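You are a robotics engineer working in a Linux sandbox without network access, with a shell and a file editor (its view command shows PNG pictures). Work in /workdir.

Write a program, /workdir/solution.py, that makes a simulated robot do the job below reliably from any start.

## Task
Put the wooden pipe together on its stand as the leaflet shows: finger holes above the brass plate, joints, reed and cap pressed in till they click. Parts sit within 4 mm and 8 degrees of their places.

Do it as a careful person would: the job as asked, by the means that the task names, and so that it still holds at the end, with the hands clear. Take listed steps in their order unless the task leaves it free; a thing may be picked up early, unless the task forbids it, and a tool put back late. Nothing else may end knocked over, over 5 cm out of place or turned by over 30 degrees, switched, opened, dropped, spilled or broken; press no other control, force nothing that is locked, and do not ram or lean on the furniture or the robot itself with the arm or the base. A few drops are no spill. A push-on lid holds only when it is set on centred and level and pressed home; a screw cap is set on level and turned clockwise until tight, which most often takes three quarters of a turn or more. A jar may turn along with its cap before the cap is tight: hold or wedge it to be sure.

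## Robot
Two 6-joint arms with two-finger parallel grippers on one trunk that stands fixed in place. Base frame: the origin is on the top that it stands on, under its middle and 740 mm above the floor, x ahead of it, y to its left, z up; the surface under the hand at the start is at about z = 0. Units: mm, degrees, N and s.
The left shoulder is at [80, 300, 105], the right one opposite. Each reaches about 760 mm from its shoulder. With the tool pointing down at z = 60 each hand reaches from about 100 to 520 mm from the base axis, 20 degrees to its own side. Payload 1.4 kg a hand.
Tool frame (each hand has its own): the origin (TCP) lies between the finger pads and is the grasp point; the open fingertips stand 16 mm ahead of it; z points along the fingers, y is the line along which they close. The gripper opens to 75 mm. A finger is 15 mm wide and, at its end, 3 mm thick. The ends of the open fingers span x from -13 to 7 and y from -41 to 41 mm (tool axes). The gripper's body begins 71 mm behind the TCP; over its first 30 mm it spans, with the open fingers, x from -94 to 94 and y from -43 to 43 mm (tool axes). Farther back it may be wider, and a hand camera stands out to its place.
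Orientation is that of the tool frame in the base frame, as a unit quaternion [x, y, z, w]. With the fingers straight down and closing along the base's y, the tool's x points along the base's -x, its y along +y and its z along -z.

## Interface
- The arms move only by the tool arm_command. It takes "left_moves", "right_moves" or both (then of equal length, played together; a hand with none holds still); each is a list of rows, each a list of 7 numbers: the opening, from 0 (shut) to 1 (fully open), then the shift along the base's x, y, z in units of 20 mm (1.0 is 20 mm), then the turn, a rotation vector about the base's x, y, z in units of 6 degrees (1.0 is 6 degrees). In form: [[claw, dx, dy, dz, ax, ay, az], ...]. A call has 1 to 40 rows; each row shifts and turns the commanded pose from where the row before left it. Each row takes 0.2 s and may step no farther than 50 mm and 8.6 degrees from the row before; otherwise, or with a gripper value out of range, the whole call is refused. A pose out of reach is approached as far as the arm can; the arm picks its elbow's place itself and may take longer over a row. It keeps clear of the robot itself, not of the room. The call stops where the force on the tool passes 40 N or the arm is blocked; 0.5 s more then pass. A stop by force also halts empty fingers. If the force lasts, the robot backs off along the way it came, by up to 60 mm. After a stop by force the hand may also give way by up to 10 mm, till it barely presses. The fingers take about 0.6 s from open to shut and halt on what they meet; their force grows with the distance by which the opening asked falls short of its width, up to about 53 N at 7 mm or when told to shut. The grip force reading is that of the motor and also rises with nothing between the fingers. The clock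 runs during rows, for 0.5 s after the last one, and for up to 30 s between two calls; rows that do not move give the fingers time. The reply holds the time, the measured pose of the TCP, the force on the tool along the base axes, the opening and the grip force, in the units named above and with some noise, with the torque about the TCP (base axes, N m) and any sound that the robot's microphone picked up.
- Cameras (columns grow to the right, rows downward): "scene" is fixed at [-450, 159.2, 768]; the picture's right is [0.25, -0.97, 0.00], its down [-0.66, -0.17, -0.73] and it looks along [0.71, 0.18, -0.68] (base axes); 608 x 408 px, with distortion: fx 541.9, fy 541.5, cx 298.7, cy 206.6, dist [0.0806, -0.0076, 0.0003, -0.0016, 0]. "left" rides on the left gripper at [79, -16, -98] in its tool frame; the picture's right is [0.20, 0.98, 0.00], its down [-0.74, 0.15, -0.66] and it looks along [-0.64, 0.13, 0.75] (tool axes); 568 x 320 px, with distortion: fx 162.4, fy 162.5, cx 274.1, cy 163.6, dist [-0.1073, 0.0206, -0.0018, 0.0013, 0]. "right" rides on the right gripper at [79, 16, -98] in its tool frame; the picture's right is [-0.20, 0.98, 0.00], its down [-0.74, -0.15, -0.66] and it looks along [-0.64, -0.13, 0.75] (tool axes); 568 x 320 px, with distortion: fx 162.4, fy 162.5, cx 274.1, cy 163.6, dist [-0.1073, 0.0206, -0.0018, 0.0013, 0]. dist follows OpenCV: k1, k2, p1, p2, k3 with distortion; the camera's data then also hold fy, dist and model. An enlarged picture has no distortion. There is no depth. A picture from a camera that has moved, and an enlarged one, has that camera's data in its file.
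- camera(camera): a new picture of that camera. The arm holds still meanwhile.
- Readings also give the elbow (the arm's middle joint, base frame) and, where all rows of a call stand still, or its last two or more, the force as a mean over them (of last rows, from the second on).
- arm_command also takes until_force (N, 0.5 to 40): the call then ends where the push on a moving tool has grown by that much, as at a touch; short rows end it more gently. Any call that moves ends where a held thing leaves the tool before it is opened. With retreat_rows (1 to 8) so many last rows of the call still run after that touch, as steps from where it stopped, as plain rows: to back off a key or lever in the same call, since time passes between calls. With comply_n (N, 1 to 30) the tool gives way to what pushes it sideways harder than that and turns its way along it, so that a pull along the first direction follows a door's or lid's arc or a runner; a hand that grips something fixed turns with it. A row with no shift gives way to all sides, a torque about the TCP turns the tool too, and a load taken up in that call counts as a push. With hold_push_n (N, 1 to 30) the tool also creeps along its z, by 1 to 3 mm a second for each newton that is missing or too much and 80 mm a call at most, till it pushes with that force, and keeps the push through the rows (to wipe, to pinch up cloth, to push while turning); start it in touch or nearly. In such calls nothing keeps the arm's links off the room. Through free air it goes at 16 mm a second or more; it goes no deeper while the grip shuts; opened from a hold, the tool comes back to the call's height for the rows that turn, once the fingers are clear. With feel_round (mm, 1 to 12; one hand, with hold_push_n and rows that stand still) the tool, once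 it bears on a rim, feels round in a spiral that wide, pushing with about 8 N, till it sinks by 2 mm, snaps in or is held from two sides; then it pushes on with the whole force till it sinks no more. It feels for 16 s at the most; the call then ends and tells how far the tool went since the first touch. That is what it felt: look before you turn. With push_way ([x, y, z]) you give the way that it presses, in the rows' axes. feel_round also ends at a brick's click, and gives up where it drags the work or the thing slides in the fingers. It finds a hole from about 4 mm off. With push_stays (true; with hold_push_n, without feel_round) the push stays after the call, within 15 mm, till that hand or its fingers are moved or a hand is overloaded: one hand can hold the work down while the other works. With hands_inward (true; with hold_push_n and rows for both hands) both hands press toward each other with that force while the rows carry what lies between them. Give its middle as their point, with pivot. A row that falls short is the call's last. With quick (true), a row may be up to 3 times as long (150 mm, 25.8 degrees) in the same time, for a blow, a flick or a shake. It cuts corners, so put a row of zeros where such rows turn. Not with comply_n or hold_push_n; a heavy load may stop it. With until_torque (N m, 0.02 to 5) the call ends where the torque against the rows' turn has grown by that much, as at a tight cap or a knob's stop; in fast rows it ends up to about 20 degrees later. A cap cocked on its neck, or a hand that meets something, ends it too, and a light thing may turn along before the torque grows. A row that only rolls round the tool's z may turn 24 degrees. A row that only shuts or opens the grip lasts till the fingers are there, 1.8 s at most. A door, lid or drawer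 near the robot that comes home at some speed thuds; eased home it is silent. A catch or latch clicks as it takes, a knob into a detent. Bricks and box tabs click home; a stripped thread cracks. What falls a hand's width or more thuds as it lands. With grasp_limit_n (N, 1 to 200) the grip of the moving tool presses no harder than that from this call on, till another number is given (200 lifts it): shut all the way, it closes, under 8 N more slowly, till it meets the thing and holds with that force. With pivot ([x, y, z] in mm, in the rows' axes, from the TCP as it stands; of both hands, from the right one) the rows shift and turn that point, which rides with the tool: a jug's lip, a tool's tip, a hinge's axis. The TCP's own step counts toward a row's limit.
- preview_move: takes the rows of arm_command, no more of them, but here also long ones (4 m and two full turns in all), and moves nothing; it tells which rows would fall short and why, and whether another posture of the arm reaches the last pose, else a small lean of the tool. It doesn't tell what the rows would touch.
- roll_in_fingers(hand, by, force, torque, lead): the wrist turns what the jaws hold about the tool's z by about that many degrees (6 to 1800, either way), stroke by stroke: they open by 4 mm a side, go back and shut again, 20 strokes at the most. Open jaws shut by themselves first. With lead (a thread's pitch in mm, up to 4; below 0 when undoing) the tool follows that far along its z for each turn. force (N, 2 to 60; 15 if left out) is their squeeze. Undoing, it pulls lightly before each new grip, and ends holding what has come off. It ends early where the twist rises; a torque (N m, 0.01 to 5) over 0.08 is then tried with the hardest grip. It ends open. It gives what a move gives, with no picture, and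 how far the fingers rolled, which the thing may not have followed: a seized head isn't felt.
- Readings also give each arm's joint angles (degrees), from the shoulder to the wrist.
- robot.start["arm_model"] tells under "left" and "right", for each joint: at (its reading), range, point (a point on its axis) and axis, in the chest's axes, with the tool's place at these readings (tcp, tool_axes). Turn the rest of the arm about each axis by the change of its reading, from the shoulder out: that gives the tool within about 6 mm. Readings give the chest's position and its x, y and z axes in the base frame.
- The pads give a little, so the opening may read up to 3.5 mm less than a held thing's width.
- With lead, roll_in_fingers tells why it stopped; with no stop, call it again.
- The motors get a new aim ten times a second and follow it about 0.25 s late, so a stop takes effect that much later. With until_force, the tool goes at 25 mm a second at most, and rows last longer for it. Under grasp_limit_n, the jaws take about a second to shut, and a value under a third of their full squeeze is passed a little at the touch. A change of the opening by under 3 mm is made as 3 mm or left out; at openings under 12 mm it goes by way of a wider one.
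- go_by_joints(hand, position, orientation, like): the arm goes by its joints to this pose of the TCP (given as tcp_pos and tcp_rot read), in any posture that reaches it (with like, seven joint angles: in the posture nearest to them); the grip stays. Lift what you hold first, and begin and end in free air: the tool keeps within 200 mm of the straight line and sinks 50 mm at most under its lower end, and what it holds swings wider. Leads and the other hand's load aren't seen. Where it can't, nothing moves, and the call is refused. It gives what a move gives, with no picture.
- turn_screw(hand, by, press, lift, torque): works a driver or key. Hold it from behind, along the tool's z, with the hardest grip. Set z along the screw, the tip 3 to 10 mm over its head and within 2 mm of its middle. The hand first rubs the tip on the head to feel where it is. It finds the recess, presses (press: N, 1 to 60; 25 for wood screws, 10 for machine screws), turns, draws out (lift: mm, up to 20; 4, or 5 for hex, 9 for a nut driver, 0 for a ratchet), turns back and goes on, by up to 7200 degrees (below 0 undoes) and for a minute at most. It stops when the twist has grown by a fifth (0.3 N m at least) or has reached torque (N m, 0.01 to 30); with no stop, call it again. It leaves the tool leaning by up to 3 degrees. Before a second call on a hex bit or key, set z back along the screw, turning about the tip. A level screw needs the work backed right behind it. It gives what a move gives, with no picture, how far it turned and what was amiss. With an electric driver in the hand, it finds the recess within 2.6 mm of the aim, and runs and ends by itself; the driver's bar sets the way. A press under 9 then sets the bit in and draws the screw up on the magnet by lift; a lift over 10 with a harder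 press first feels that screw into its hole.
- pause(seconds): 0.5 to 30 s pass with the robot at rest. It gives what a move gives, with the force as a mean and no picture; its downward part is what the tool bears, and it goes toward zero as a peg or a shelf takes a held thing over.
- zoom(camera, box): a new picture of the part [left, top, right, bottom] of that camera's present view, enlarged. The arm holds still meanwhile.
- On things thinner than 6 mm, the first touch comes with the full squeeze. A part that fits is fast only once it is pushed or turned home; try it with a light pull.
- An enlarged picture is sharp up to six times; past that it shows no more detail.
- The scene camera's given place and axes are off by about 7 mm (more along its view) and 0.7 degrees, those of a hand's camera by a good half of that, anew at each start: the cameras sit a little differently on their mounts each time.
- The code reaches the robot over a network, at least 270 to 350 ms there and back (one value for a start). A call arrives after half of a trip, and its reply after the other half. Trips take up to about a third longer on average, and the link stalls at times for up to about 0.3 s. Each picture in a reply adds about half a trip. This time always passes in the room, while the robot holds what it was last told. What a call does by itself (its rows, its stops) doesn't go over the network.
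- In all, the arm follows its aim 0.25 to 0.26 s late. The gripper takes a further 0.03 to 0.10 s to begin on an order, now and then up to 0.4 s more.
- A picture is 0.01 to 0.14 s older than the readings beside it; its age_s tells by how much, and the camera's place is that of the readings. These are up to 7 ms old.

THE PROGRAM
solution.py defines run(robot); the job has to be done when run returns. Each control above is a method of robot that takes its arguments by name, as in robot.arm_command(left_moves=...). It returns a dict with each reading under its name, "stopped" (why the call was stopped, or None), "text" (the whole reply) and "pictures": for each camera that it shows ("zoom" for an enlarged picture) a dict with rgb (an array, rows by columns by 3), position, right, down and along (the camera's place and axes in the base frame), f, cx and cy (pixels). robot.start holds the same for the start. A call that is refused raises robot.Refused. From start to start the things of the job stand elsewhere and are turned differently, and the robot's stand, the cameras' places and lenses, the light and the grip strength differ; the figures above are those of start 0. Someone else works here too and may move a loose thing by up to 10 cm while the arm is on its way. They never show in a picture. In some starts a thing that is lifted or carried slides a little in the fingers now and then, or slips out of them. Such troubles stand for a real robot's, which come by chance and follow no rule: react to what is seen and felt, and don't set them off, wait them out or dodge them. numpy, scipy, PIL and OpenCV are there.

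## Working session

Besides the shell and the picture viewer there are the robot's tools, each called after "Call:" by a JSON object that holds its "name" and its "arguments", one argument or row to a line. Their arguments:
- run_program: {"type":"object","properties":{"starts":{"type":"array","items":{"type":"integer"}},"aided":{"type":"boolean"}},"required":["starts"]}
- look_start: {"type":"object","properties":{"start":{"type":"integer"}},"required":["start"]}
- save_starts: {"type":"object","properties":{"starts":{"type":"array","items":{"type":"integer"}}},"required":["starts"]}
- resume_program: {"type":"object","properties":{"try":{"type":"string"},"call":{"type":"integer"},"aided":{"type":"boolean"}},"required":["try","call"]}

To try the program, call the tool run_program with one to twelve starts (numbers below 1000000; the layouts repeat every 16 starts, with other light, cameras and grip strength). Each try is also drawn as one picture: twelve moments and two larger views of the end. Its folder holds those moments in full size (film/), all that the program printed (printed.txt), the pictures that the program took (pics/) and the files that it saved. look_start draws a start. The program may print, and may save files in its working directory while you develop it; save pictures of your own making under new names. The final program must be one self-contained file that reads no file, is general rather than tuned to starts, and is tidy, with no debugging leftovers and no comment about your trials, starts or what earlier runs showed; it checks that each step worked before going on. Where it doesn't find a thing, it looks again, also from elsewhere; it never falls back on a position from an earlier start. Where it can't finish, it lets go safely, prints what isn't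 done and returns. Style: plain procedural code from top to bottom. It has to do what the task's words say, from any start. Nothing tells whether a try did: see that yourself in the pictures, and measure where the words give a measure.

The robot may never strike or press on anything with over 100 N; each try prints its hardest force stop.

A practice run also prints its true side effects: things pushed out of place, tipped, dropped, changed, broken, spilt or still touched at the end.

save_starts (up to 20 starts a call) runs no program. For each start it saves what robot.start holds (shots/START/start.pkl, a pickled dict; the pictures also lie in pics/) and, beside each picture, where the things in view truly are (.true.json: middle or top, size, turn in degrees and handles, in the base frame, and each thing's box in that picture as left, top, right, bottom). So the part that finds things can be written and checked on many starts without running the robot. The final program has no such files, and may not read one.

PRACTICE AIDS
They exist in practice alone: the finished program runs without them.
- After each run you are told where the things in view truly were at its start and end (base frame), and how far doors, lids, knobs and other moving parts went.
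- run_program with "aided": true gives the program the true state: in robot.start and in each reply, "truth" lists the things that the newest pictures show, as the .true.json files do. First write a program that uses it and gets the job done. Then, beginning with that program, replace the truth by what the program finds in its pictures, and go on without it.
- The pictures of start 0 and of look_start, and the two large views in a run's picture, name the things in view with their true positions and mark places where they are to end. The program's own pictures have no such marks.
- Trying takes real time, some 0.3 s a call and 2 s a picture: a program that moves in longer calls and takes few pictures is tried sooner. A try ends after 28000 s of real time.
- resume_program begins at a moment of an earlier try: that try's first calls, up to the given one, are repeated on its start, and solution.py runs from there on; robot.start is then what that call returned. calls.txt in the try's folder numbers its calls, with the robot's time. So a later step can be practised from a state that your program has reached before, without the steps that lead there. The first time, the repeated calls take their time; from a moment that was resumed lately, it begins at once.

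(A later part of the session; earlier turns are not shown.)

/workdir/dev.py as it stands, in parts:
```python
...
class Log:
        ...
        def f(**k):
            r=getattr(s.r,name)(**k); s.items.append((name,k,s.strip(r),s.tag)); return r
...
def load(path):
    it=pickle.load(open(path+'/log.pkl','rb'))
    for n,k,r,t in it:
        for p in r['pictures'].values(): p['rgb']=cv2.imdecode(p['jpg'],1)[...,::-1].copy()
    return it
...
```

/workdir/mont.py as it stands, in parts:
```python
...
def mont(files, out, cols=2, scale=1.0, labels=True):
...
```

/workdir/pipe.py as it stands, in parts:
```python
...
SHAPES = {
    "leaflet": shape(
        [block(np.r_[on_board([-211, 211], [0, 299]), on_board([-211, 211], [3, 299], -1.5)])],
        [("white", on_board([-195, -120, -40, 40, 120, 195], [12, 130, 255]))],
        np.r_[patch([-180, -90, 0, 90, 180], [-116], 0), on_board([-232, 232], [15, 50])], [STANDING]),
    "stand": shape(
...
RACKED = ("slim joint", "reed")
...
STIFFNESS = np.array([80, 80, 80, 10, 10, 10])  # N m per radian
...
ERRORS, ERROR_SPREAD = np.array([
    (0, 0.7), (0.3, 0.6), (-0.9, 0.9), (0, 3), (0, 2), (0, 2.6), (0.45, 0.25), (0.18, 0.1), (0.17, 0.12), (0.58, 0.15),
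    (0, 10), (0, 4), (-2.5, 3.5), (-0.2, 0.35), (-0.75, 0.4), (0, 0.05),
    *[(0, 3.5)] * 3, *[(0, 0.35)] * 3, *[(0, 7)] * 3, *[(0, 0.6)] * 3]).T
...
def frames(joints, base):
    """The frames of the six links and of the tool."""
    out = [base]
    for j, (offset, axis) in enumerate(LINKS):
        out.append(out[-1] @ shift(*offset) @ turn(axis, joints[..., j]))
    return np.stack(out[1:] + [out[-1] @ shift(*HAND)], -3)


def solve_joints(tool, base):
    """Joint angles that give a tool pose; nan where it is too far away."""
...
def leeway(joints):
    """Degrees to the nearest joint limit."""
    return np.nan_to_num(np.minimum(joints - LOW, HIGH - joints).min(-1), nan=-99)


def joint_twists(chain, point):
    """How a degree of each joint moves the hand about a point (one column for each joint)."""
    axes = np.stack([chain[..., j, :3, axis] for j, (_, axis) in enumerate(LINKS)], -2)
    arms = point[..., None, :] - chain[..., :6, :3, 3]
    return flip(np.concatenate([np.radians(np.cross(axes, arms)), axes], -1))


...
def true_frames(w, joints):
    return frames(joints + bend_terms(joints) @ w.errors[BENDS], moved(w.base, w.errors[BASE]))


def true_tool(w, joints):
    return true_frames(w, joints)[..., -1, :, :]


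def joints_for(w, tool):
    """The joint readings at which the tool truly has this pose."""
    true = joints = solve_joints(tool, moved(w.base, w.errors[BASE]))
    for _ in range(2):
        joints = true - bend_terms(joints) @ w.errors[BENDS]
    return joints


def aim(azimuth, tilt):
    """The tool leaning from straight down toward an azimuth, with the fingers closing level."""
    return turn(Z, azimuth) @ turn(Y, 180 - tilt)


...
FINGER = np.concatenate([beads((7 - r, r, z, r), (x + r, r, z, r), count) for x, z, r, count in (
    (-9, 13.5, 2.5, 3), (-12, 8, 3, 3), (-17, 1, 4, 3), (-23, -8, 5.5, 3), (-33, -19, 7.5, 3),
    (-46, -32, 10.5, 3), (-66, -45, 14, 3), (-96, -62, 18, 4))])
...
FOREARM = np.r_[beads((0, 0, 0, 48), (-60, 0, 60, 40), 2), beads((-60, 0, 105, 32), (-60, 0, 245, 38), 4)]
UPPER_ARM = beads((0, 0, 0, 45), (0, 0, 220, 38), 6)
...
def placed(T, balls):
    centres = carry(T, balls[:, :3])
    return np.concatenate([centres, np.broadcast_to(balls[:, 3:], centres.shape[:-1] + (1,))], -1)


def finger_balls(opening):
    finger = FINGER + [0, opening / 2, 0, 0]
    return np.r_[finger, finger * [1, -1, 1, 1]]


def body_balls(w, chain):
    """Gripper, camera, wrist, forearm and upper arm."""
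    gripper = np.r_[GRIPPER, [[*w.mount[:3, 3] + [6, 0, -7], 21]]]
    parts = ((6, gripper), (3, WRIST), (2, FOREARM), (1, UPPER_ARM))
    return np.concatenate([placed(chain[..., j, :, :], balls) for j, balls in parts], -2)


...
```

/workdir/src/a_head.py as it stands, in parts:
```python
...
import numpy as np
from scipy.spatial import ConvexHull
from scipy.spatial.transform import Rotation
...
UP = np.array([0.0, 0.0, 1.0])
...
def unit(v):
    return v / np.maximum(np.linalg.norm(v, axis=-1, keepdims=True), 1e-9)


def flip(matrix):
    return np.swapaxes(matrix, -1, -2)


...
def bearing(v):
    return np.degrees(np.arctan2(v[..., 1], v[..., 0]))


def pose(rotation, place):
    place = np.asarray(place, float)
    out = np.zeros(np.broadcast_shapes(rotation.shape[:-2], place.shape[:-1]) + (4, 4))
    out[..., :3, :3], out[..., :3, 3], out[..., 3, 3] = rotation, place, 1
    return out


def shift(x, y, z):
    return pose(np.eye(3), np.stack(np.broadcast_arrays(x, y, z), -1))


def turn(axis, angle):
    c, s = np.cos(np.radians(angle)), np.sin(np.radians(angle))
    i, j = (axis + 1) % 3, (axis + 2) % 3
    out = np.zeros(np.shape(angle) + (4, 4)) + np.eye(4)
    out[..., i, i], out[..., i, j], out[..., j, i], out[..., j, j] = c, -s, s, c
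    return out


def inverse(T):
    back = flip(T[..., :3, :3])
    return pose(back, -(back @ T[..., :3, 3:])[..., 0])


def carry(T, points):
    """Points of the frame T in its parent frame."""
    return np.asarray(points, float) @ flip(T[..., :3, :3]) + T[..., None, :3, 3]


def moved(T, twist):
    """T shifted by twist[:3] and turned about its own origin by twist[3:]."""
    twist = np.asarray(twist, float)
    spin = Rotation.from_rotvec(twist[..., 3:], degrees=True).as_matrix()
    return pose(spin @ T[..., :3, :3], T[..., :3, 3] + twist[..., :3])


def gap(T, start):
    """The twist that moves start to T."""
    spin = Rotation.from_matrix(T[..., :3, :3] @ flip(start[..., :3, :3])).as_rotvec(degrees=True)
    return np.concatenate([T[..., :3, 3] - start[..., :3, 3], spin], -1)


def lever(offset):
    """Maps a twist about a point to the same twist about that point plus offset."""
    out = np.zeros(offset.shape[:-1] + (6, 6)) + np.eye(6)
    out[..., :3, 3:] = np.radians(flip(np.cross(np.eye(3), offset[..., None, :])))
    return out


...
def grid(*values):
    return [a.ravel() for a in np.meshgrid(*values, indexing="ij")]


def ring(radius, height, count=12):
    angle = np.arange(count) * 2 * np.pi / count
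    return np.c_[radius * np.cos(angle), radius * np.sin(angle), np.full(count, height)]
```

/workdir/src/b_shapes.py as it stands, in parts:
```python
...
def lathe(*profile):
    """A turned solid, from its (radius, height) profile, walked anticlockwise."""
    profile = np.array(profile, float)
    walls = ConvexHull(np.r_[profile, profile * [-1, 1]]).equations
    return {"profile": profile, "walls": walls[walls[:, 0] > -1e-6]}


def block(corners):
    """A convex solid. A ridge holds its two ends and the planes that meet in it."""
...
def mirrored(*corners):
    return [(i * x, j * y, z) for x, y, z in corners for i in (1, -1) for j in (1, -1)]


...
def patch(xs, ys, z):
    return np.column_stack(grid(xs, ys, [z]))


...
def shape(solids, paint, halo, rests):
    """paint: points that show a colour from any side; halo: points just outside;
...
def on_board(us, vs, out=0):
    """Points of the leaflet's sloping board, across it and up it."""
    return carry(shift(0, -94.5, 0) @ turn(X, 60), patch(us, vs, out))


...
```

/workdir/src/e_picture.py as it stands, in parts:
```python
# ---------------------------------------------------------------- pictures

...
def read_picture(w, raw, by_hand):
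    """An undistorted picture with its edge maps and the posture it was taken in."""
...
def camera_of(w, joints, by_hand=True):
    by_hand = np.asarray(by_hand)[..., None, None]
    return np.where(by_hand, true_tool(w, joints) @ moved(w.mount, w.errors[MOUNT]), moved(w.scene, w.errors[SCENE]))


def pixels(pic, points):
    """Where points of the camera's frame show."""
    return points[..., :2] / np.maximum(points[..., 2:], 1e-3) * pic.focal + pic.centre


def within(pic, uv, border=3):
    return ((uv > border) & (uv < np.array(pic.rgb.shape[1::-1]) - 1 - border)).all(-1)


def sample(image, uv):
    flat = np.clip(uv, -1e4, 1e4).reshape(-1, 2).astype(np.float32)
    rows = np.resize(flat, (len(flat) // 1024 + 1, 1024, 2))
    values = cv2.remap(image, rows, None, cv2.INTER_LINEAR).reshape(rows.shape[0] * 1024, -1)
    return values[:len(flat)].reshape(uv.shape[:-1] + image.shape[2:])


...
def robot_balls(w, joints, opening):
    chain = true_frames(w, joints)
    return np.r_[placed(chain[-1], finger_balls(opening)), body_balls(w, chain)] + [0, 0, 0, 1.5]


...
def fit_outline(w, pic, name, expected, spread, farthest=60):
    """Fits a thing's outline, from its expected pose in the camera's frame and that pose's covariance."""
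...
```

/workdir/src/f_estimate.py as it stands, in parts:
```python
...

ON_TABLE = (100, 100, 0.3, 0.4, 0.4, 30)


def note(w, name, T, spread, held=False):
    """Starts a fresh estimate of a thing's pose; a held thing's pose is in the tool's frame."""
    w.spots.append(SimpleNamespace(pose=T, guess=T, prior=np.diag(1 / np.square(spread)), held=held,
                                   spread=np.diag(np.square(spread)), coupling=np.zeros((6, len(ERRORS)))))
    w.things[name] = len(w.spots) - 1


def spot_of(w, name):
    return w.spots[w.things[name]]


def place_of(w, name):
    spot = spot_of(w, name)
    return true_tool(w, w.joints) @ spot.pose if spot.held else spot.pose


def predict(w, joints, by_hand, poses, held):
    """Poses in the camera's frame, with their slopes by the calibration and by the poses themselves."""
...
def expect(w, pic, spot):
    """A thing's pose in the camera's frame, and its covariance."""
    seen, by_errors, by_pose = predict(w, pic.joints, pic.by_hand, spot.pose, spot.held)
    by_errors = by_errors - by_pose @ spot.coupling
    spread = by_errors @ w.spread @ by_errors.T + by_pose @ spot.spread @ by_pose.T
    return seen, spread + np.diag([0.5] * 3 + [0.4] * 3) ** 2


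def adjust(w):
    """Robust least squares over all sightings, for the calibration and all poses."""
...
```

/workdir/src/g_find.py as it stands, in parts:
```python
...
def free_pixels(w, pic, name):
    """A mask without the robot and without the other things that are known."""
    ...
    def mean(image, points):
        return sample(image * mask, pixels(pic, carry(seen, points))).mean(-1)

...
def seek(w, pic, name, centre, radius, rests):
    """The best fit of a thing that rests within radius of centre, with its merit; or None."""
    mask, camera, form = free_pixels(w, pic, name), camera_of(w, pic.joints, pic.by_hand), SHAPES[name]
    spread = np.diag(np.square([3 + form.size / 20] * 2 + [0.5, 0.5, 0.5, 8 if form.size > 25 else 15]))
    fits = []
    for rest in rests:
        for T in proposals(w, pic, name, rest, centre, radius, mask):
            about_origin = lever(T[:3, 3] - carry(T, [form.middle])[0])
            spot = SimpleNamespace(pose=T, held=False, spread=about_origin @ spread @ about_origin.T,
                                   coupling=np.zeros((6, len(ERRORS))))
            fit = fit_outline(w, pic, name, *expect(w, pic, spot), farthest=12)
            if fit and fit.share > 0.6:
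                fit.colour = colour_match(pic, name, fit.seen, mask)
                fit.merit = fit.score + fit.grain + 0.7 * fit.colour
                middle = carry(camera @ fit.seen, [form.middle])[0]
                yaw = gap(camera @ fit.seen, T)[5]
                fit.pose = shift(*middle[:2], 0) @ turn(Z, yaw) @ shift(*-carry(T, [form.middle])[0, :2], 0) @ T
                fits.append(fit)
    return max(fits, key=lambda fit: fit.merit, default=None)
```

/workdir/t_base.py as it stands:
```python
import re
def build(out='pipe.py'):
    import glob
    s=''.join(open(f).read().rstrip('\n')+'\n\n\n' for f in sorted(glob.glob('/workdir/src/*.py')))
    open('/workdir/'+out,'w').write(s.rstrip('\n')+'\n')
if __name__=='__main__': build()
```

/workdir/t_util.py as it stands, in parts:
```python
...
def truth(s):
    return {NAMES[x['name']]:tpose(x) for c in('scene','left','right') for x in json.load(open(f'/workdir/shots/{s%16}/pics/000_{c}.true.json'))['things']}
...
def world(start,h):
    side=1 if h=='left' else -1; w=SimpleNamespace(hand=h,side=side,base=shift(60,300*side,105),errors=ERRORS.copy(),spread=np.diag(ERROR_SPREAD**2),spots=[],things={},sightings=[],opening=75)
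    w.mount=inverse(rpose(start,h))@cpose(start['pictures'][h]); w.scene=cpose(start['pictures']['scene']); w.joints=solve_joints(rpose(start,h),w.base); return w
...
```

```bash
cd /workdir; python3 - <<'E'
s=open('src/f_estimate.py').read()
a=s.index('def note('); b=s.index('def spot_of')
s=s[:a]+'''def spread_about(T, point, sigmas):
    """The covariance of a pose that is unsure by sigmas about one of its points."""
    arm = lever(T[:3, 3] - carry(T, [point])[0])
    return arm @ np.diag(np.square(sigmas)) @ arm.T


def new_spot(T, spread, held=False):
    return SimpleNamespace(pose=T, guess=T, spread=spread, prior=np.linalg.inv(spread), held=held,
                           coupling=np.zeros((6, len(ERRORS))))


def note(w, name, T, sigmas, held=False, point=(0, 0, 0)):
    """Starts a fresh estimate of a thing's pose; a held thing's pose is in the tool's frame."""
    w.spots.append(new_spot(T, spread_about(T, point, sigmas), held))
    w.things[name] = len(w.spots) - 1


'''+s[b:]
s=s.replace("ON_TABLE = (100, 100, 0.3, 0.4, 0.4, 30)\n\n\n","")
open('src/f_estimate.py','w').write(s)
s=open('src/g_find.py').read()
s=s.replace('''    spread = np.diag(np.square([3 + form.size / 20] * 2 + [0.5, 0.5, 0.5, 8 if form.size > 25 else 15]))
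''','''    sigmas = [3 + form.size / 20] * 2 + [0.5, 0.5, 0.5, 10]
''').replace('''            about_origin = lever(T[:3, 3] - carry(T, [form.middle])[0])
            spot = SimpleNamespace(pose=T, held=False, spread=about_origin @ spread @ about_origin.T,
                                   coupling=np.zeros((6, len(ERRORS))))
''','''            spot = new_spot(T, spread_about(T, form.middle, sigmas))
''')
open('src/g_find.py','w').write(s)
s=open('src/e_picture.py').read()
s=s.replace("return np.r_[placed(chain[-1], finger_balls(opening)), body_balls(w, chain)] + [0, 0, 0, 1.5]","return np.r_[placed(chain[-1], finger_balls(opening)), body_balls(w, chain), w.idle] + [0, 0, 0, 1.5]")
open('src/e_picture.py','w').write(s)
s=open('t_util.py').read()
s=s.replace("sightings=[],opening=75)","sightings=[],opening=75,idle=np.zeros((0,4)))")
open('t_util.py','w').write(s)
E
cat > src/h_paths.py <<'E'
# ---------------------------------------------------------------- keeping clear

MAST = [lathe((0, 0), (50, 0), (50, 110), (0, 110)),
        block(np.r_[ring(28, 100), ring(150, 700) - [105, 0, 0]])]
PEDESTAL = [lathe((0, -105), (50, -105), (50, 40), (0, 40)), block(mirrored((40, 104, -105), (40, 104, -90)))]
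EASEL = [block(np.r_[on_board([-212, 212], [0, 300], 2), patch([-212, 212], [100], 0), patch([-212, 212], [100], 262)]),
         block(np.r_[patch([-2000, 2000], [130, 900], -50), patch([-2000, 2000], [130, 900], 1500)])]
TIPS = np.tile(FINGER[:, 2] > -12, 2)


def room(solids, T, balls):
    """The gap between each ball and the nearest of these solids."""
    at = (balls[..., :3] - T[:3, 3]) @ T[:3, :3]
    gaps = [np.full(at.shape[:-1], np.inf)]
    for solid in solids:
        if "walls" in solid:
            side = np.stack([np.hypot(at[..., 0], at[..., 1]), at[..., 2]], -1)
            gaps.append((side @ solid["walls"][:, :2].T + solid["walls"][:, 2]).max(-1))
        elif "planes" in solid:
            gaps.append((at @ solid["planes"][:, :3].T + solid["planes"][:, 3]).max(-1))
    return np.min(gaps, 0) - balls[..., 3]


def room_about(w, balls, but=()):
    """The gap between each ball and the things on the table, the mast and the other arm."""
    gaps = np.minimum(room(MAST, np.eye(4), balls), room([w.idle_box], np.eye(4), balls))
    for name in w.things:
        spot, form = spot_of(w, name), SHAPES[name]
        if name == "leaflet":
            gaps = np.minimum(gaps, room(EASEL, spot.pose, balls))
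        elif name not in but and not spot.held:
            apart = np.linalg.norm(balls[..., :3] - carry(spot.pose, [form.middle])[0], axis=-1)
            near = apart < form.size + balls[..., 3] + 40
            gaps[near] = np.minimum(gaps[near], room(form.solids, spot.pose, balls[near]))
    return gaps


def clearance(w, joints, opening, loaded=True):
    """For a row of postures, the room of the fingertips and of all the rest."""
    chain = true_frames(w, joints)
    parts = [finger_balls(opening)]
    for name in w.things:
        if spot_of(w, name).held and loaded:
            corners = carry(spot_of(w, name).pose, SHAPES[name].corners)
            parts.append(np.c_[corners, np.ones(len(corners))])
    balls = np.concatenate([placed(chain[:, -1], np.concatenate(parts)), body_balls(w, chain)], 1)
    gaps = room_about(w, balls)
    upper, hand = len(UPPER_ARM), len(UPPER_ARM) + len(FOREARM)
    gaps[:, :-upper] = np.minimum(gaps[:, :-upper], balls[:, :-upper, 2] - balls[:, :-upper, 3] - w.floor)
    own = balls[:, :-hand]
    shoulder = (own[..., :3] - chain[:, 1, None, :3, 3]) @ chain[:, 1, :3, :3]
    shoulder[..., 2] -= np.clip(shoulder[..., 2], 0, 240)
    gaps[:, :-hand] = np.min([gaps[:, :-hand], room(PEDESTAL, w.base, own),
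                              np.linalg.norm(shoulder, axis=-1) - 38 - own[..., 3]], 0)
    tips = np.r_[TIPS, np.zeros(gaps.shape[1] - len(TIPS), bool)]
    return gaps[:, tips].min(1), gaps[:, ~tips].min(1)


def route(w, goal, opening):
    """Postures from the present one to goal that keep clear, by a lazily checked road map; or None."""
    ends = np.array([w.joints, goal])
    weights = np.array([1, 1, 0.8, 0.5, 0.4, 0.25])
    tight = np.minimum(*clearance(w, ends, opening)) - 1

    def free(joints):
        away = np.linalg.norm((joints[:, None] - ends) * weights, axis=2)
        return np.minimum(*clearance(w, joints, opening)) > np.minimum(w.margin, (tight + 1.5 * away).min(1))

    def free_line(a, b):
        return free(np.linspace(a, b, int(np.linalg.norm((b - a) * weights) / 1.5) + 3)[1:-1]).all()

    if free_line(*ends):
        return list(ends)
    share = np.clip(w.random.uniform(-0.4, 1.4, (400, 1)), 0, 1)
    tools = true_tool(w, ends[0] + share * (ends[1] - ends[0]))
    lifted = joints_for(w, moved(tools, w.random.normal([0, 0, 70, 0, 0, 0], [40, 40, 50, 8, 8, 8], (400, 6))))
    tucked = (ends[0] + share * (ends[1] - ends[0])) * [1, 0.3, 0.3, 0.3, 0.5, 1] + [0, -20, 55, 30, 0, 0]
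    nodes = np.r_[lifted, tucked + w.random.normal(0, 15, (400, 6))]
    nodes = w.random.permutation(nodes[leeway(nodes) > 2])
    nodes = np.r_[ends, nodes[free(nodes)][:150]]
    costs = np.linalg.norm((nodes[:, None] - nodes) * weights, axis=2) ** 1.5 + 25
    checked = set()
    for _ in range(400):
        came_from = dijkstra(costs, indices=0, return_predecessors=True)[1]
        if came_from[1] < 0:
            break
        path = [1]
        while path[0]:
            path.insert(0, came_from[path[0]])
        for a, b in zip(path, path[1:]):
            if (a, b) not in checked and not free_line(nodes[a], nodes[b]):
                costs[a, b] = costs[b, a] = 0
                break
            checked.add((a, b))
        else:
            kept = [0]
            while kept[-1] < len(path) - 1:
                i = kept[-1]
                kept.append(next(j for j in range(len(path) - 1, i, -1)
                                 if j == i + 1 or free_line(nodes[path[i]], nodes[path[j]])))
            return [nodes[path[i]] for i in kept]
    return None
E
cat > src/i_moves.py <<'E'
# ---------------------------------------------------------------- moving

def tool_read(reply, hand):
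    return pose(Rotation.from_quat(reply[hand + "_tcp_rot"]).as_matrix(), reply[hand + "_tcp_pos"])


def take_reading(w, reply):
    w.joints = solve_joints(tool_read(reply, w.hand), w.base)
    w.opening, w.force = reply[w.hand + "_width"], np.array(reply[w.hand + "_ft_force"])
    w.clicks += "click" in reply["text"]


def rows_for(w, postures, stride):
    """Rows that lead the commanded pose through these postures, and the pose that they end in."""
    rows, aimed = [], w.aimed
    for target in frames(np.array(postures), w.base)[:, -1]:
        step = gap(target, aimed)
        count = int(max(np.linalg.norm(step[:3]) / stride, np.linalg.norm(step[3:]) / 8)) + 1
        rows += [[w.claw, *(step[:3] / 20 / count).tolist(), *(step[3:] / 6 / count).tolist()]] * count
        aimed = target
    return rows, aimed


def command(w, postures, stride=45, **options):
    """Moves through joint postures; false if the arm was stopped or fell short."""
    rows, w.aimed = rows_for(w, postures, stride)
    for first in range(0, len(rows), 40):
        reply = w.robot.arm_command(**{w.hand + "_moves": rows[first:first + 40]}, **options)
        take_reading(w, reply)
        if reply["stopped"] or "out of reach" in reply["text"]:
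            w.aimed = tool_read(reply, w.hand)
            return False
    return True


def aimed_joints(w):
    return solve_joints(w.aimed, w.base)


def set_fingers(w, opening, **options):
    w.claw = float(np.clip(opening / 75, 0, 1))
    command(w, [aimed_joints(w)] * 2, **options)


def travel(w, goal):
    """Goes to a posture by a clear way; false if there is none or the arm does not get there."""
    for _ in range(2):
        path = route(w, goal, w.opening)
        if path is None:
            return False
        postures = []
        for a, b in zip(path, path[1:]):
            tools = frames(np.linspace(a, b, 9), w.base)[:, -1]
            steps = gap(tools[1:], tools[:-1]).reshape(8, 2, 3)
            count = int(np.linalg.norm(steps, axis=2).max(0) @ [8 / 40, 8 / 14]) + 2
            share = np.linspace(0, 1, count + 1)[1:, None]
            postures += list(a + (b - a) * (share + share * share * (3 - 2 * share)) / 2)
        rows = rows_for(w, postures, 45)[0]
        if "fall short" not in w.robot.preview_move(**{w.hand + "_moves": rows[:40]})["text"]:
            return command(w, postures)
    return False


def straight(w, tool, stride=8, **options):
    """Moves the tool straight to a true pose."""
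    start = true_tool(w, w.joints)
    step = gap(tool, start)
    count = int(max(np.linalg.norm(step[:3]) / stride, np.linalg.norm(step[3:]) / 4)) + 1
    postures = joints_for(w, moved(start, np.linspace(0, 1, count + 1)[1:, None] * step))
    return leeway(postures).min() > -4 and command(w, postures, **options)


def home_in(w, tool, tolerance=0.7, tries=3):
    """Takes out what friction leaves between the tool and its goal."""
    goal = joints_for(w, tool)
    for _ in range(tries):
        if np.linalg.norm(gap(tool, true_tool(w, w.joints))[:3]) < tolerance:
            break
        command(w, [goal + np.clip(aimed_joints(w) - goal + 0.7 * (goal - w.joints), -1, 1)])


def deflection(w, joints, force):
    """How far each joint's aim has to lie off for the tool to push with this force."""
    chain = frames(joints, w.base)
    torques = np.degrees(force @ joint_twists(chain, chain[..., -1, :3, 3])[..., :3, :]) / 1000
    return np.degrees(torques / STIFFNESS)
E
cat > src/j_look.py <<'E'
# ---------------------------------------------------------------- looking

ON_TABLE = (60, 60, 0.3, 0.4, 0.4, 30)
WIDE_VIEW = np.array([[-1.1, -1.05, 1], [1.1, -1.05, 1], [-1.1, 0.1, 1], [1.1, 0.1, 1]])


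def picture(w, points=None, camera=None):
    """An enlarged picture round some points, by default from the hand and of the table before it."""
    camera = camera or w.hand
    lens = w.robot.start["pictures"][camera]
    size = np.array(lens["rgb"].shape[1::-1], float)
    if points is None and camera == "scene":
        box = [0, 0, *size]
    else:
        rays = WIDE_VIEW if points is None else carry(inverse(camera_of(w, w.joints, camera != "scene")), points)
        rays = np.clip(rays[:, :2] / np.maximum(rays[:, 2:], 1), -1.5, 1.5)
        square = (rays ** 2).sum(1, keepdims=True)
        uv = rays * (1 + square * (lens["dist"][0] + square * lens["dist"][1])) * lens["f"] + [lens["cx"], lens["cy"]]
        half = size / 2 * np.clip(((np.ptp(uv, axis=0) + 12 * (points is not None)) / size).max(), 1 / 6, 0.75)
        centre = np.clip((uv.min(0) + uv.max(0)) / 2, half, size - half)
        box = [*(centre - half), *(centre + half)]
    reply = w.robot.zoom(camera=camera, box=[round(float(v), 1) for v in box])
    return read_picture(w, reply["pictures"]["zoom"], camera != "scene")


def corners_of(w, *names):
    return np.concatenate([carry(place_of(w, name), SHAPES[name].corners) for name in names])


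def keep(w, name, fit):
    fit.spot = w.things[name]
    w.sightings.append(fit)


def observe(w, pic, names=None):
    """Refines the estimate with the known things that show, and gives their names."""
    seen = []
    for name in sorted(names or w.things, key=lambda name: -SHAPES[name].size):
        expected, spread = expect(w, pic, spot_of(w, name))
        if SHAPES[name].size * pic.focal < 12 * np.linalg.norm(expected[:3, 3]):
            continue
        fit = fit_outline(w, pic, name, expected, spread)
        if fit and fit.share > 0.25 and fit.score > 0.42 and fit.score + fit.grain > 0.72:
            keep(w, name, fit)
            seen.append(name)
            if np.trace(spread[:3, :3]) > 25:
                adjust(w)
    adjust(w)
    return seen


def discover(w, pic, names, centre, radius, dropped=False):
    """Notes those of the named things that are found in a picture."""
    for name in sorted(names, key=lambda name: -SHAPES[name].size):
        rests = SHAPES[name].rests
        if name in RACKED and not dropped:
            if "rack" not in w.things:
                continue
            fit = seek(w, pic, name, place_of(w, "rack")[:3, 3], 70, rests[:1])
        else:
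            fit = seek(w, pic, name, centre, radius, rests if dropped else rests[:1])
        if fit and fit.merit > (1.1 if name in (*RACKED, "leaflet") else 1.3) and fit.colour > 0.15:
            note(w, name, fit.pose, ON_TABLE, point=SHAPES[name].middle)
            keep(w, name, fit)
            adjust(w)


def go_look(w, target, distance, merit):
    """Brings the hand's camera about that far from a point, to the best place by merit(joints, camera)."""
    count, draw = 4000, w.random.uniform
    azimuth = bearing(target - w.base[:3, 3]) + draw(-110, 110, count)
    tools = aim(azimuth, draw(0, 80, count)) @ turn(Z, draw(-70, 70, count))
    rays = unit(np.c_[draw(-0.7, 0.7, count), draw(-0.65, -0.3, count), np.ones(count)])
    tools[:, :3, 3] = target - carry(tools @ w.mount, (rays * distance * draw(0.9, 1.3, (count, 1)))[:, None])[:, 0]
    joints = joints_for(w, tools)
    joints = joints[leeway(joints) > 5]
    cameras = camera_of(w, joints)
    score = merit(joints, cameras[:, :3, 3]) - 0.002 * np.abs(joints - w.joints).sum(1)
    order, tries = np.argsort(-score), 0
    for part in np.array_split(order, len(order) // 100 + 1):
        for k in part[np.minimum(*clearance(w, joints[part], w.opening)) > w.margin + 3]:
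            line = np.linspace(cameras[k, :3, 3], target, 12)[:-1]
            apart = np.linalg.norm(line - target, axis=1) > 70
            if (room_about(w, np.c_[line, np.full(11, 12)][apart]) > 0).all():
                if travel(w, joints[k]):
                    return True
                tries += 1
                if tries > 4:
                    return False
    return False


def news(w, name):
    """Merit of a view: how unsure the thing's pose in it is."""
    spot = spot_of(w, name)

    def merit(joints, _):
        by_errors, by_pose = predict(w, joints, True, spot.pose, False)[1:]
        by_errors = by_errors - by_pose @ spot.coupling
        weight = np.diag([3, 3, 1, 2, 2, 2])
        return np.linalg.slogdet(np.eye(6) + weight @ by_errors @ w.spread @ flip(by_errors) @ weight)[1] / 2

    return merit


def from_side(target, azimuth, elevation):
    """Merit of a view: how near it is to a direction."""
    wish = (turn(Z, azimuth) @ turn(Y, -elevation))[:3, 0]
    return lambda _, eyes: 4 * unit(eyes - target) @ wish


def search(w, names, centre, width, views, dropped=False):
    """Looks over the table, most of all within width of centre, till the named things are found."""
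    cells = patch(*(np.arange(c - 620, c + 621, 40) for c in w.base[:2, 3]), 0)
    reach = np.linalg.norm(cells[:, :2] - w.base[:2, 3], axis=1)
    cells = cells[(reach < 620) & (reach > 70) & (room_about(w, np.c_[cells, np.zeros(len(cells))], w.things) > 0)]
    need = 1 / (1 + (np.linalg.norm(cells[:, :2] - centre[:2], axis=1) / width) ** 4)
    nearby = np.linalg.norm(cells[:, None] - cells, axis=2) < 110
    for _ in range(views):
        missing = [name for name in names if name not in w.things]
        if not missing:
            break
        k = np.argmax(nearby @ need)
        target = place_of(w, "rack")[:3, 3] if set(missing) <= set(RACKED) and not dropped else cells[k]
        need[nearby[k]] *= 0.7
        if go_look(w, target, 280, from_side(target, w.random.uniform(0, 360), 75)):
            pic = picture(w)
            observe(w, pic)
            discover(w, pic, missing, w.base[:3, 3], 640, dropped)
            at = carry(inverse(camera_of(w, pic.joints)), cells)
            shown = within(pic, pixels(pic, at), 15) * sample(free_pixels(w, pic, None), pixels(pic, at))
            need *= 1 - 0.85 * shown * (np.linalg.norm(at, axis=1) < 430)
    return all(name in w.things for name in names)


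def calibrate(w, views):
    """Looks at the stand from postures that tell most about the arm."""
    for _ in range(views):
        if go_look(w, carry(place_of(w, "stand"), [UP * 25])[0], 260, news(w, "stand")):
            pic = picture(w)
            observe(w, pic)
            discover(w, pic, [name for name in SHAPES if name not in w.things], w.base[:3, 3], 640)
E
cat > src/z_run.py <<'E'
# ---------------------------------------------------------------- the job

def begin(robot, hand):
    """All that is known at the start, for working with one hand."""
    start, other = robot.start, {"left": "right", "right": "left"}[hand]
    bases = {"left": shift(60, 300, 105), "right": shift(60, -300, 105)}
    cameras = {name: pose(Rotation.from_matrix(np.array([p["right"], p["down"], p["along"]]).T).as_matrix(),
                          p["position"]) for name, p in start["pictures"].items()}
    w = SimpleNamespace(
        robot=robot, hand=hand, base=bases[hand], aimed=tool_read(start, hand), claw=1.0, clicks=0,
        mount=inverse(tool_read(start, hand)) @ cameras[hand], scene=cameras["scene"], errors=ERRORS,
        spread=np.diag(ERROR_SPREAD ** 2), spots=[], things={}, sightings=[], floor=120, margin=20,
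        random=np.random.default_rng(0))
    take_reading(w, start)
    chain = frames(solve_joints(tool_read(start, other), bases[other]), bases[other])
    w.idle = np.r_[placed(chain[-1], finger_balls(75)), body_balls(w, chain)]
    ends = (w.idle[:, :3] - w.idle[:, 3:]).min(0) * [1, 1, 0], (w.idle[:, :3] + w.idle[:, 3:]).max(0)
    w.idle_box = block(np.column_stack(grid(*np.transpose(ends))))
    return w


def survey(robot):
    """Chooses the hand that the things lie before, calibrates it and finds them all."""
    for hand in ("left", "right"):
        w = begin(robot, hand)
        pic = picture(w, camera="scene")
        discover(w, pic, ["leaflet", "stand", "rack", "bell"], np.array([300, 0, 0]), 750)
        centre = np.mean([carry(place_of(w, name), [[0, -300 * (name == "leaflet"), 0]])[0] for name in w.things]
                         or [w.base[:3, 3] + [250, 0, 0]], axis=0)
        if centre[1] * w.base[1, 3] > 0:
            break
    straight(w, shift(0, 0, 150 - true_tool(w, w.joints)[2, 3]) @ true_tool(w, w.joints), 15)
    if search(w, ["leaflet", "stand"], centre, 250, 20):
        calibrate(w, 7)
        search(w, SHAPES, centre, 300, 25)
    return w
E
sed -i 's/^from scipy.spatial import ConvexHull/from scipy.sparse.csgraph import dijkstra\nfrom scipy.spatial import ConvexHull/' src/a_head.py
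python3 t_base.py; cat > t_sc.py <<'E'
from t_util import *
from multiprocessing import Pool
import time
def undist(p):
    K=np.array([[p['f'],0,p['cx']],[0,p['fy'],p['cy']],[0,0,1]]); N=np.array([[p['f'],0,p['cx']],[0,p['f'],p['cy']],[0,0,1]])
    return {**p,'rgb':cv2.undistort(p['rgb'],K,p['dist'],None,N)}
def work(s):
    st=pickle.load(open(f'shots/{s}/start.pkl','rb')); st.setdefault('text',''); w=begin(SimpleNamespace(start=st),'left'); pic=read_picture(w,undist(st['pictures']['scene']),False); tr=truth(s); o=f'{s}'
    for n in ("leaflet", "stand", "rack", "bell"):
        t=time.time(); f=seek(w,pic,n,np.array([300,0,0]),750,SHAPES[n].rests[:1]); t=time.time()-t
        if f: o+=' | %s %.2f %.2f %.2f e=%s %.1fs'%(n[:4],f.score,f.grain,f.colour,gap(f.pose,tr[n])[[0,1,5]].round().astype(int) if n in tr else '?',t)
        discover(w,pic,[n],np.array([300,0,0]),750)
    return o,draw(w,pic,c=(0,255,0))
if __name__=='__main__':
    with Pool(2) as pool: R=pool.map(work,range(16))
    for o,im in R: print(o)
    mont([im for o,im in R],'tmp/m.png',4,.7)
E
OMP_NUM_THREADS=1 python3 t_sc.py
```

```text
0 | leaf 0.90 0.62 0.61 e=[-8 -3 -1] 0.5s | stan 0.85 0.53 0.36 e=[-15  -7   1] 0.5s | rack 0.48 0.40 0.83 e=[-7 -9 -4] 0.1s | bell 0.73 0.50 0.71 e=[ 2 -3 32] 0.1s
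1 | leaf 0.90 0.67 0.83 e=[ 1  5  0] 0.5s | stan 0.90 0.60 0.94 e=[ 0  2  0] 1.0s | rack 0.76 0.35 0.58 e=[ 5  9 -1] 0.1s | bell 0.73 0.38 0.73 e=[   1    5  168] 0.2s
2 | leaf 0.91 0.69 0.77 e=[20 -7  0] 0.7s | stan 0.41 0.12 0.22 e=[-349 -541   24] 1.1s | rack 0.81 0.47 0.87 e=[13 -5  0] 0.1s | bell 0.43 0.23 0.15 e=[-256 -268  140] 0.1s
3 | leaf 0.96 0.77 0.78 e=[ 9 -1  0] 0.5s | stan 0.80 0.61 0.66 e=[ 12   1   0] 0.7s | rack 0.83 0.52 0.93 e=[13 -1  0] 0.1s | bell 0.82 0.57 0.68 e=[ 13   3 -18] 0.1s
4 | leaf 0.97 0.77 0.84 e=[ 7  3 -1] 0.4s | stan 0.81 0.57 0.79 e=[10  6 -1] 0.8s | rack 0.67 0.48 0.78 e=[ 7 11 -2] 0.1s | bell 0.74 0.55 0.73 e=[10  6 -4] 0.1s
5 | leaf 0.86 0.59 0.84 e=[ 5  1 -1] 0.5s | stan 0.43 0.21 0.25 e=[  3   2 -90] 0.6s | rack 0.88 0.46 0.60 e=[-1  3  0] 0.1s | bell 0.75 0.40 0.74 e=[  0   3  96] 0.1s
6 | leaf 0.89 0.63 0.92 e=[ 0 -3  0] 0.4s | stan 0.90 0.62 0.88 e=[ 1 -4  1] 0.8s | rack 0.78 0.56 0.97 e=[ 4 -8  0] 0.1s | bell 0.77 0.50 0.76 e=[  2   1 -79] 0.2s
7 | leaf 0.59 0.38 0.68 e=[ 28 -45  -2] 0.6s | stan 0.72 0.57 0.96 e=[-25  13   0] 0.9s | rack 0.59 0.46 0.87 e=[ -15   13 -180] 0.1s | bell 0.73 0.56 0.68 e=[-25  16 151] 0.1s
8 | leaf 0.91 0.63 0.94 e=[-2 -5 -1] 0.3s | stan 0.75 0.62 0.96 e=[ 2 -1  0] 0.8s | rack 0.71 0.52 0.90 e=[ 1 -4  1] 0.1s | bell 0.80 0.54 0.70 e=[ -4   4 172] 0.1s
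9 | leaf 0.87 0.65 0.94 e=[-8 17  0] 0.4s | stan 0.82 0.59 0.91 e=[-8 18  0] 0.9s | rack 0.76 0.57 0.92 e=[-10   7   0] 0.1s | bell 0.68 0.41 0.74 e=[ -8  19 -37] 0.1s
10 | leaf 0.91 0.68 0.94 e=[-10 -18   0] 0.6s | stan 0.87 0.59 0.88 e=[ -7 -20   1] 1.0s | rack 0.68 0.54 0.95 e=[ -5 -16   5] 0.1s | bell 0.72 0.51 0.70 e=[ -11  -15 -168] 0.1s
11 | leaf 0.85 0.57 0.82 e=[ 11   2   0] 0.5s | stan 0.22 0.11 0.22 e=[  13   24  158] 0.5s | rack 0.39 0.18 0.04 e=[ 187  179 -138] 0.1s | bell 0.34 0.22 0.04 e=[ -92  174 -128] 0.1s
12 | leaf 0.50 0.34 0.63 e=? 0.4s | stan 0.87 0.63 0.71 e=[19 -4  1] 0.8s | rack 0.77 0.46 0.66 e=[ 29   7   0] 0.1s | bell 0.74 0.54 0.78 e=[14 -9 10] 0.1s
13 | leaf 0.94 0.68 0.84 e=[19 -9  0] 0.5s | stan 0.79 0.42 0.32 e=[ 18 -10 -90] 1.0s | rack 0.77 0.48 0.90 e=[ 16 -13   0] 0.1s | bell 0.62 0.27 0.52 e=[17 -1 46] 0.1s
14 | leaf 0.57 0.39 0.73 e=[ 19 -18   0] 0.4s | stan 0.82 0.54 0.94 e=[  7 -11  -1] 0.5s | rack 0.73 0.45 0.79 e=[ -1 -11 180] 0.1s | bell 0.75 0.47 0.75 e=[  8  -7 -55] 0.1s
15 | leaf 0.92 0.70 0.93 e=? 0.3s | stan 0.82 0.60 0.94 e=[ 4 -8  0] 0.6s | rack 0.83 0.57 0.91 e=[ 5 -9  0] 0.1s | bell 0.68 0.49 0.72 e=[ -1   2 -34] 0.1s
```

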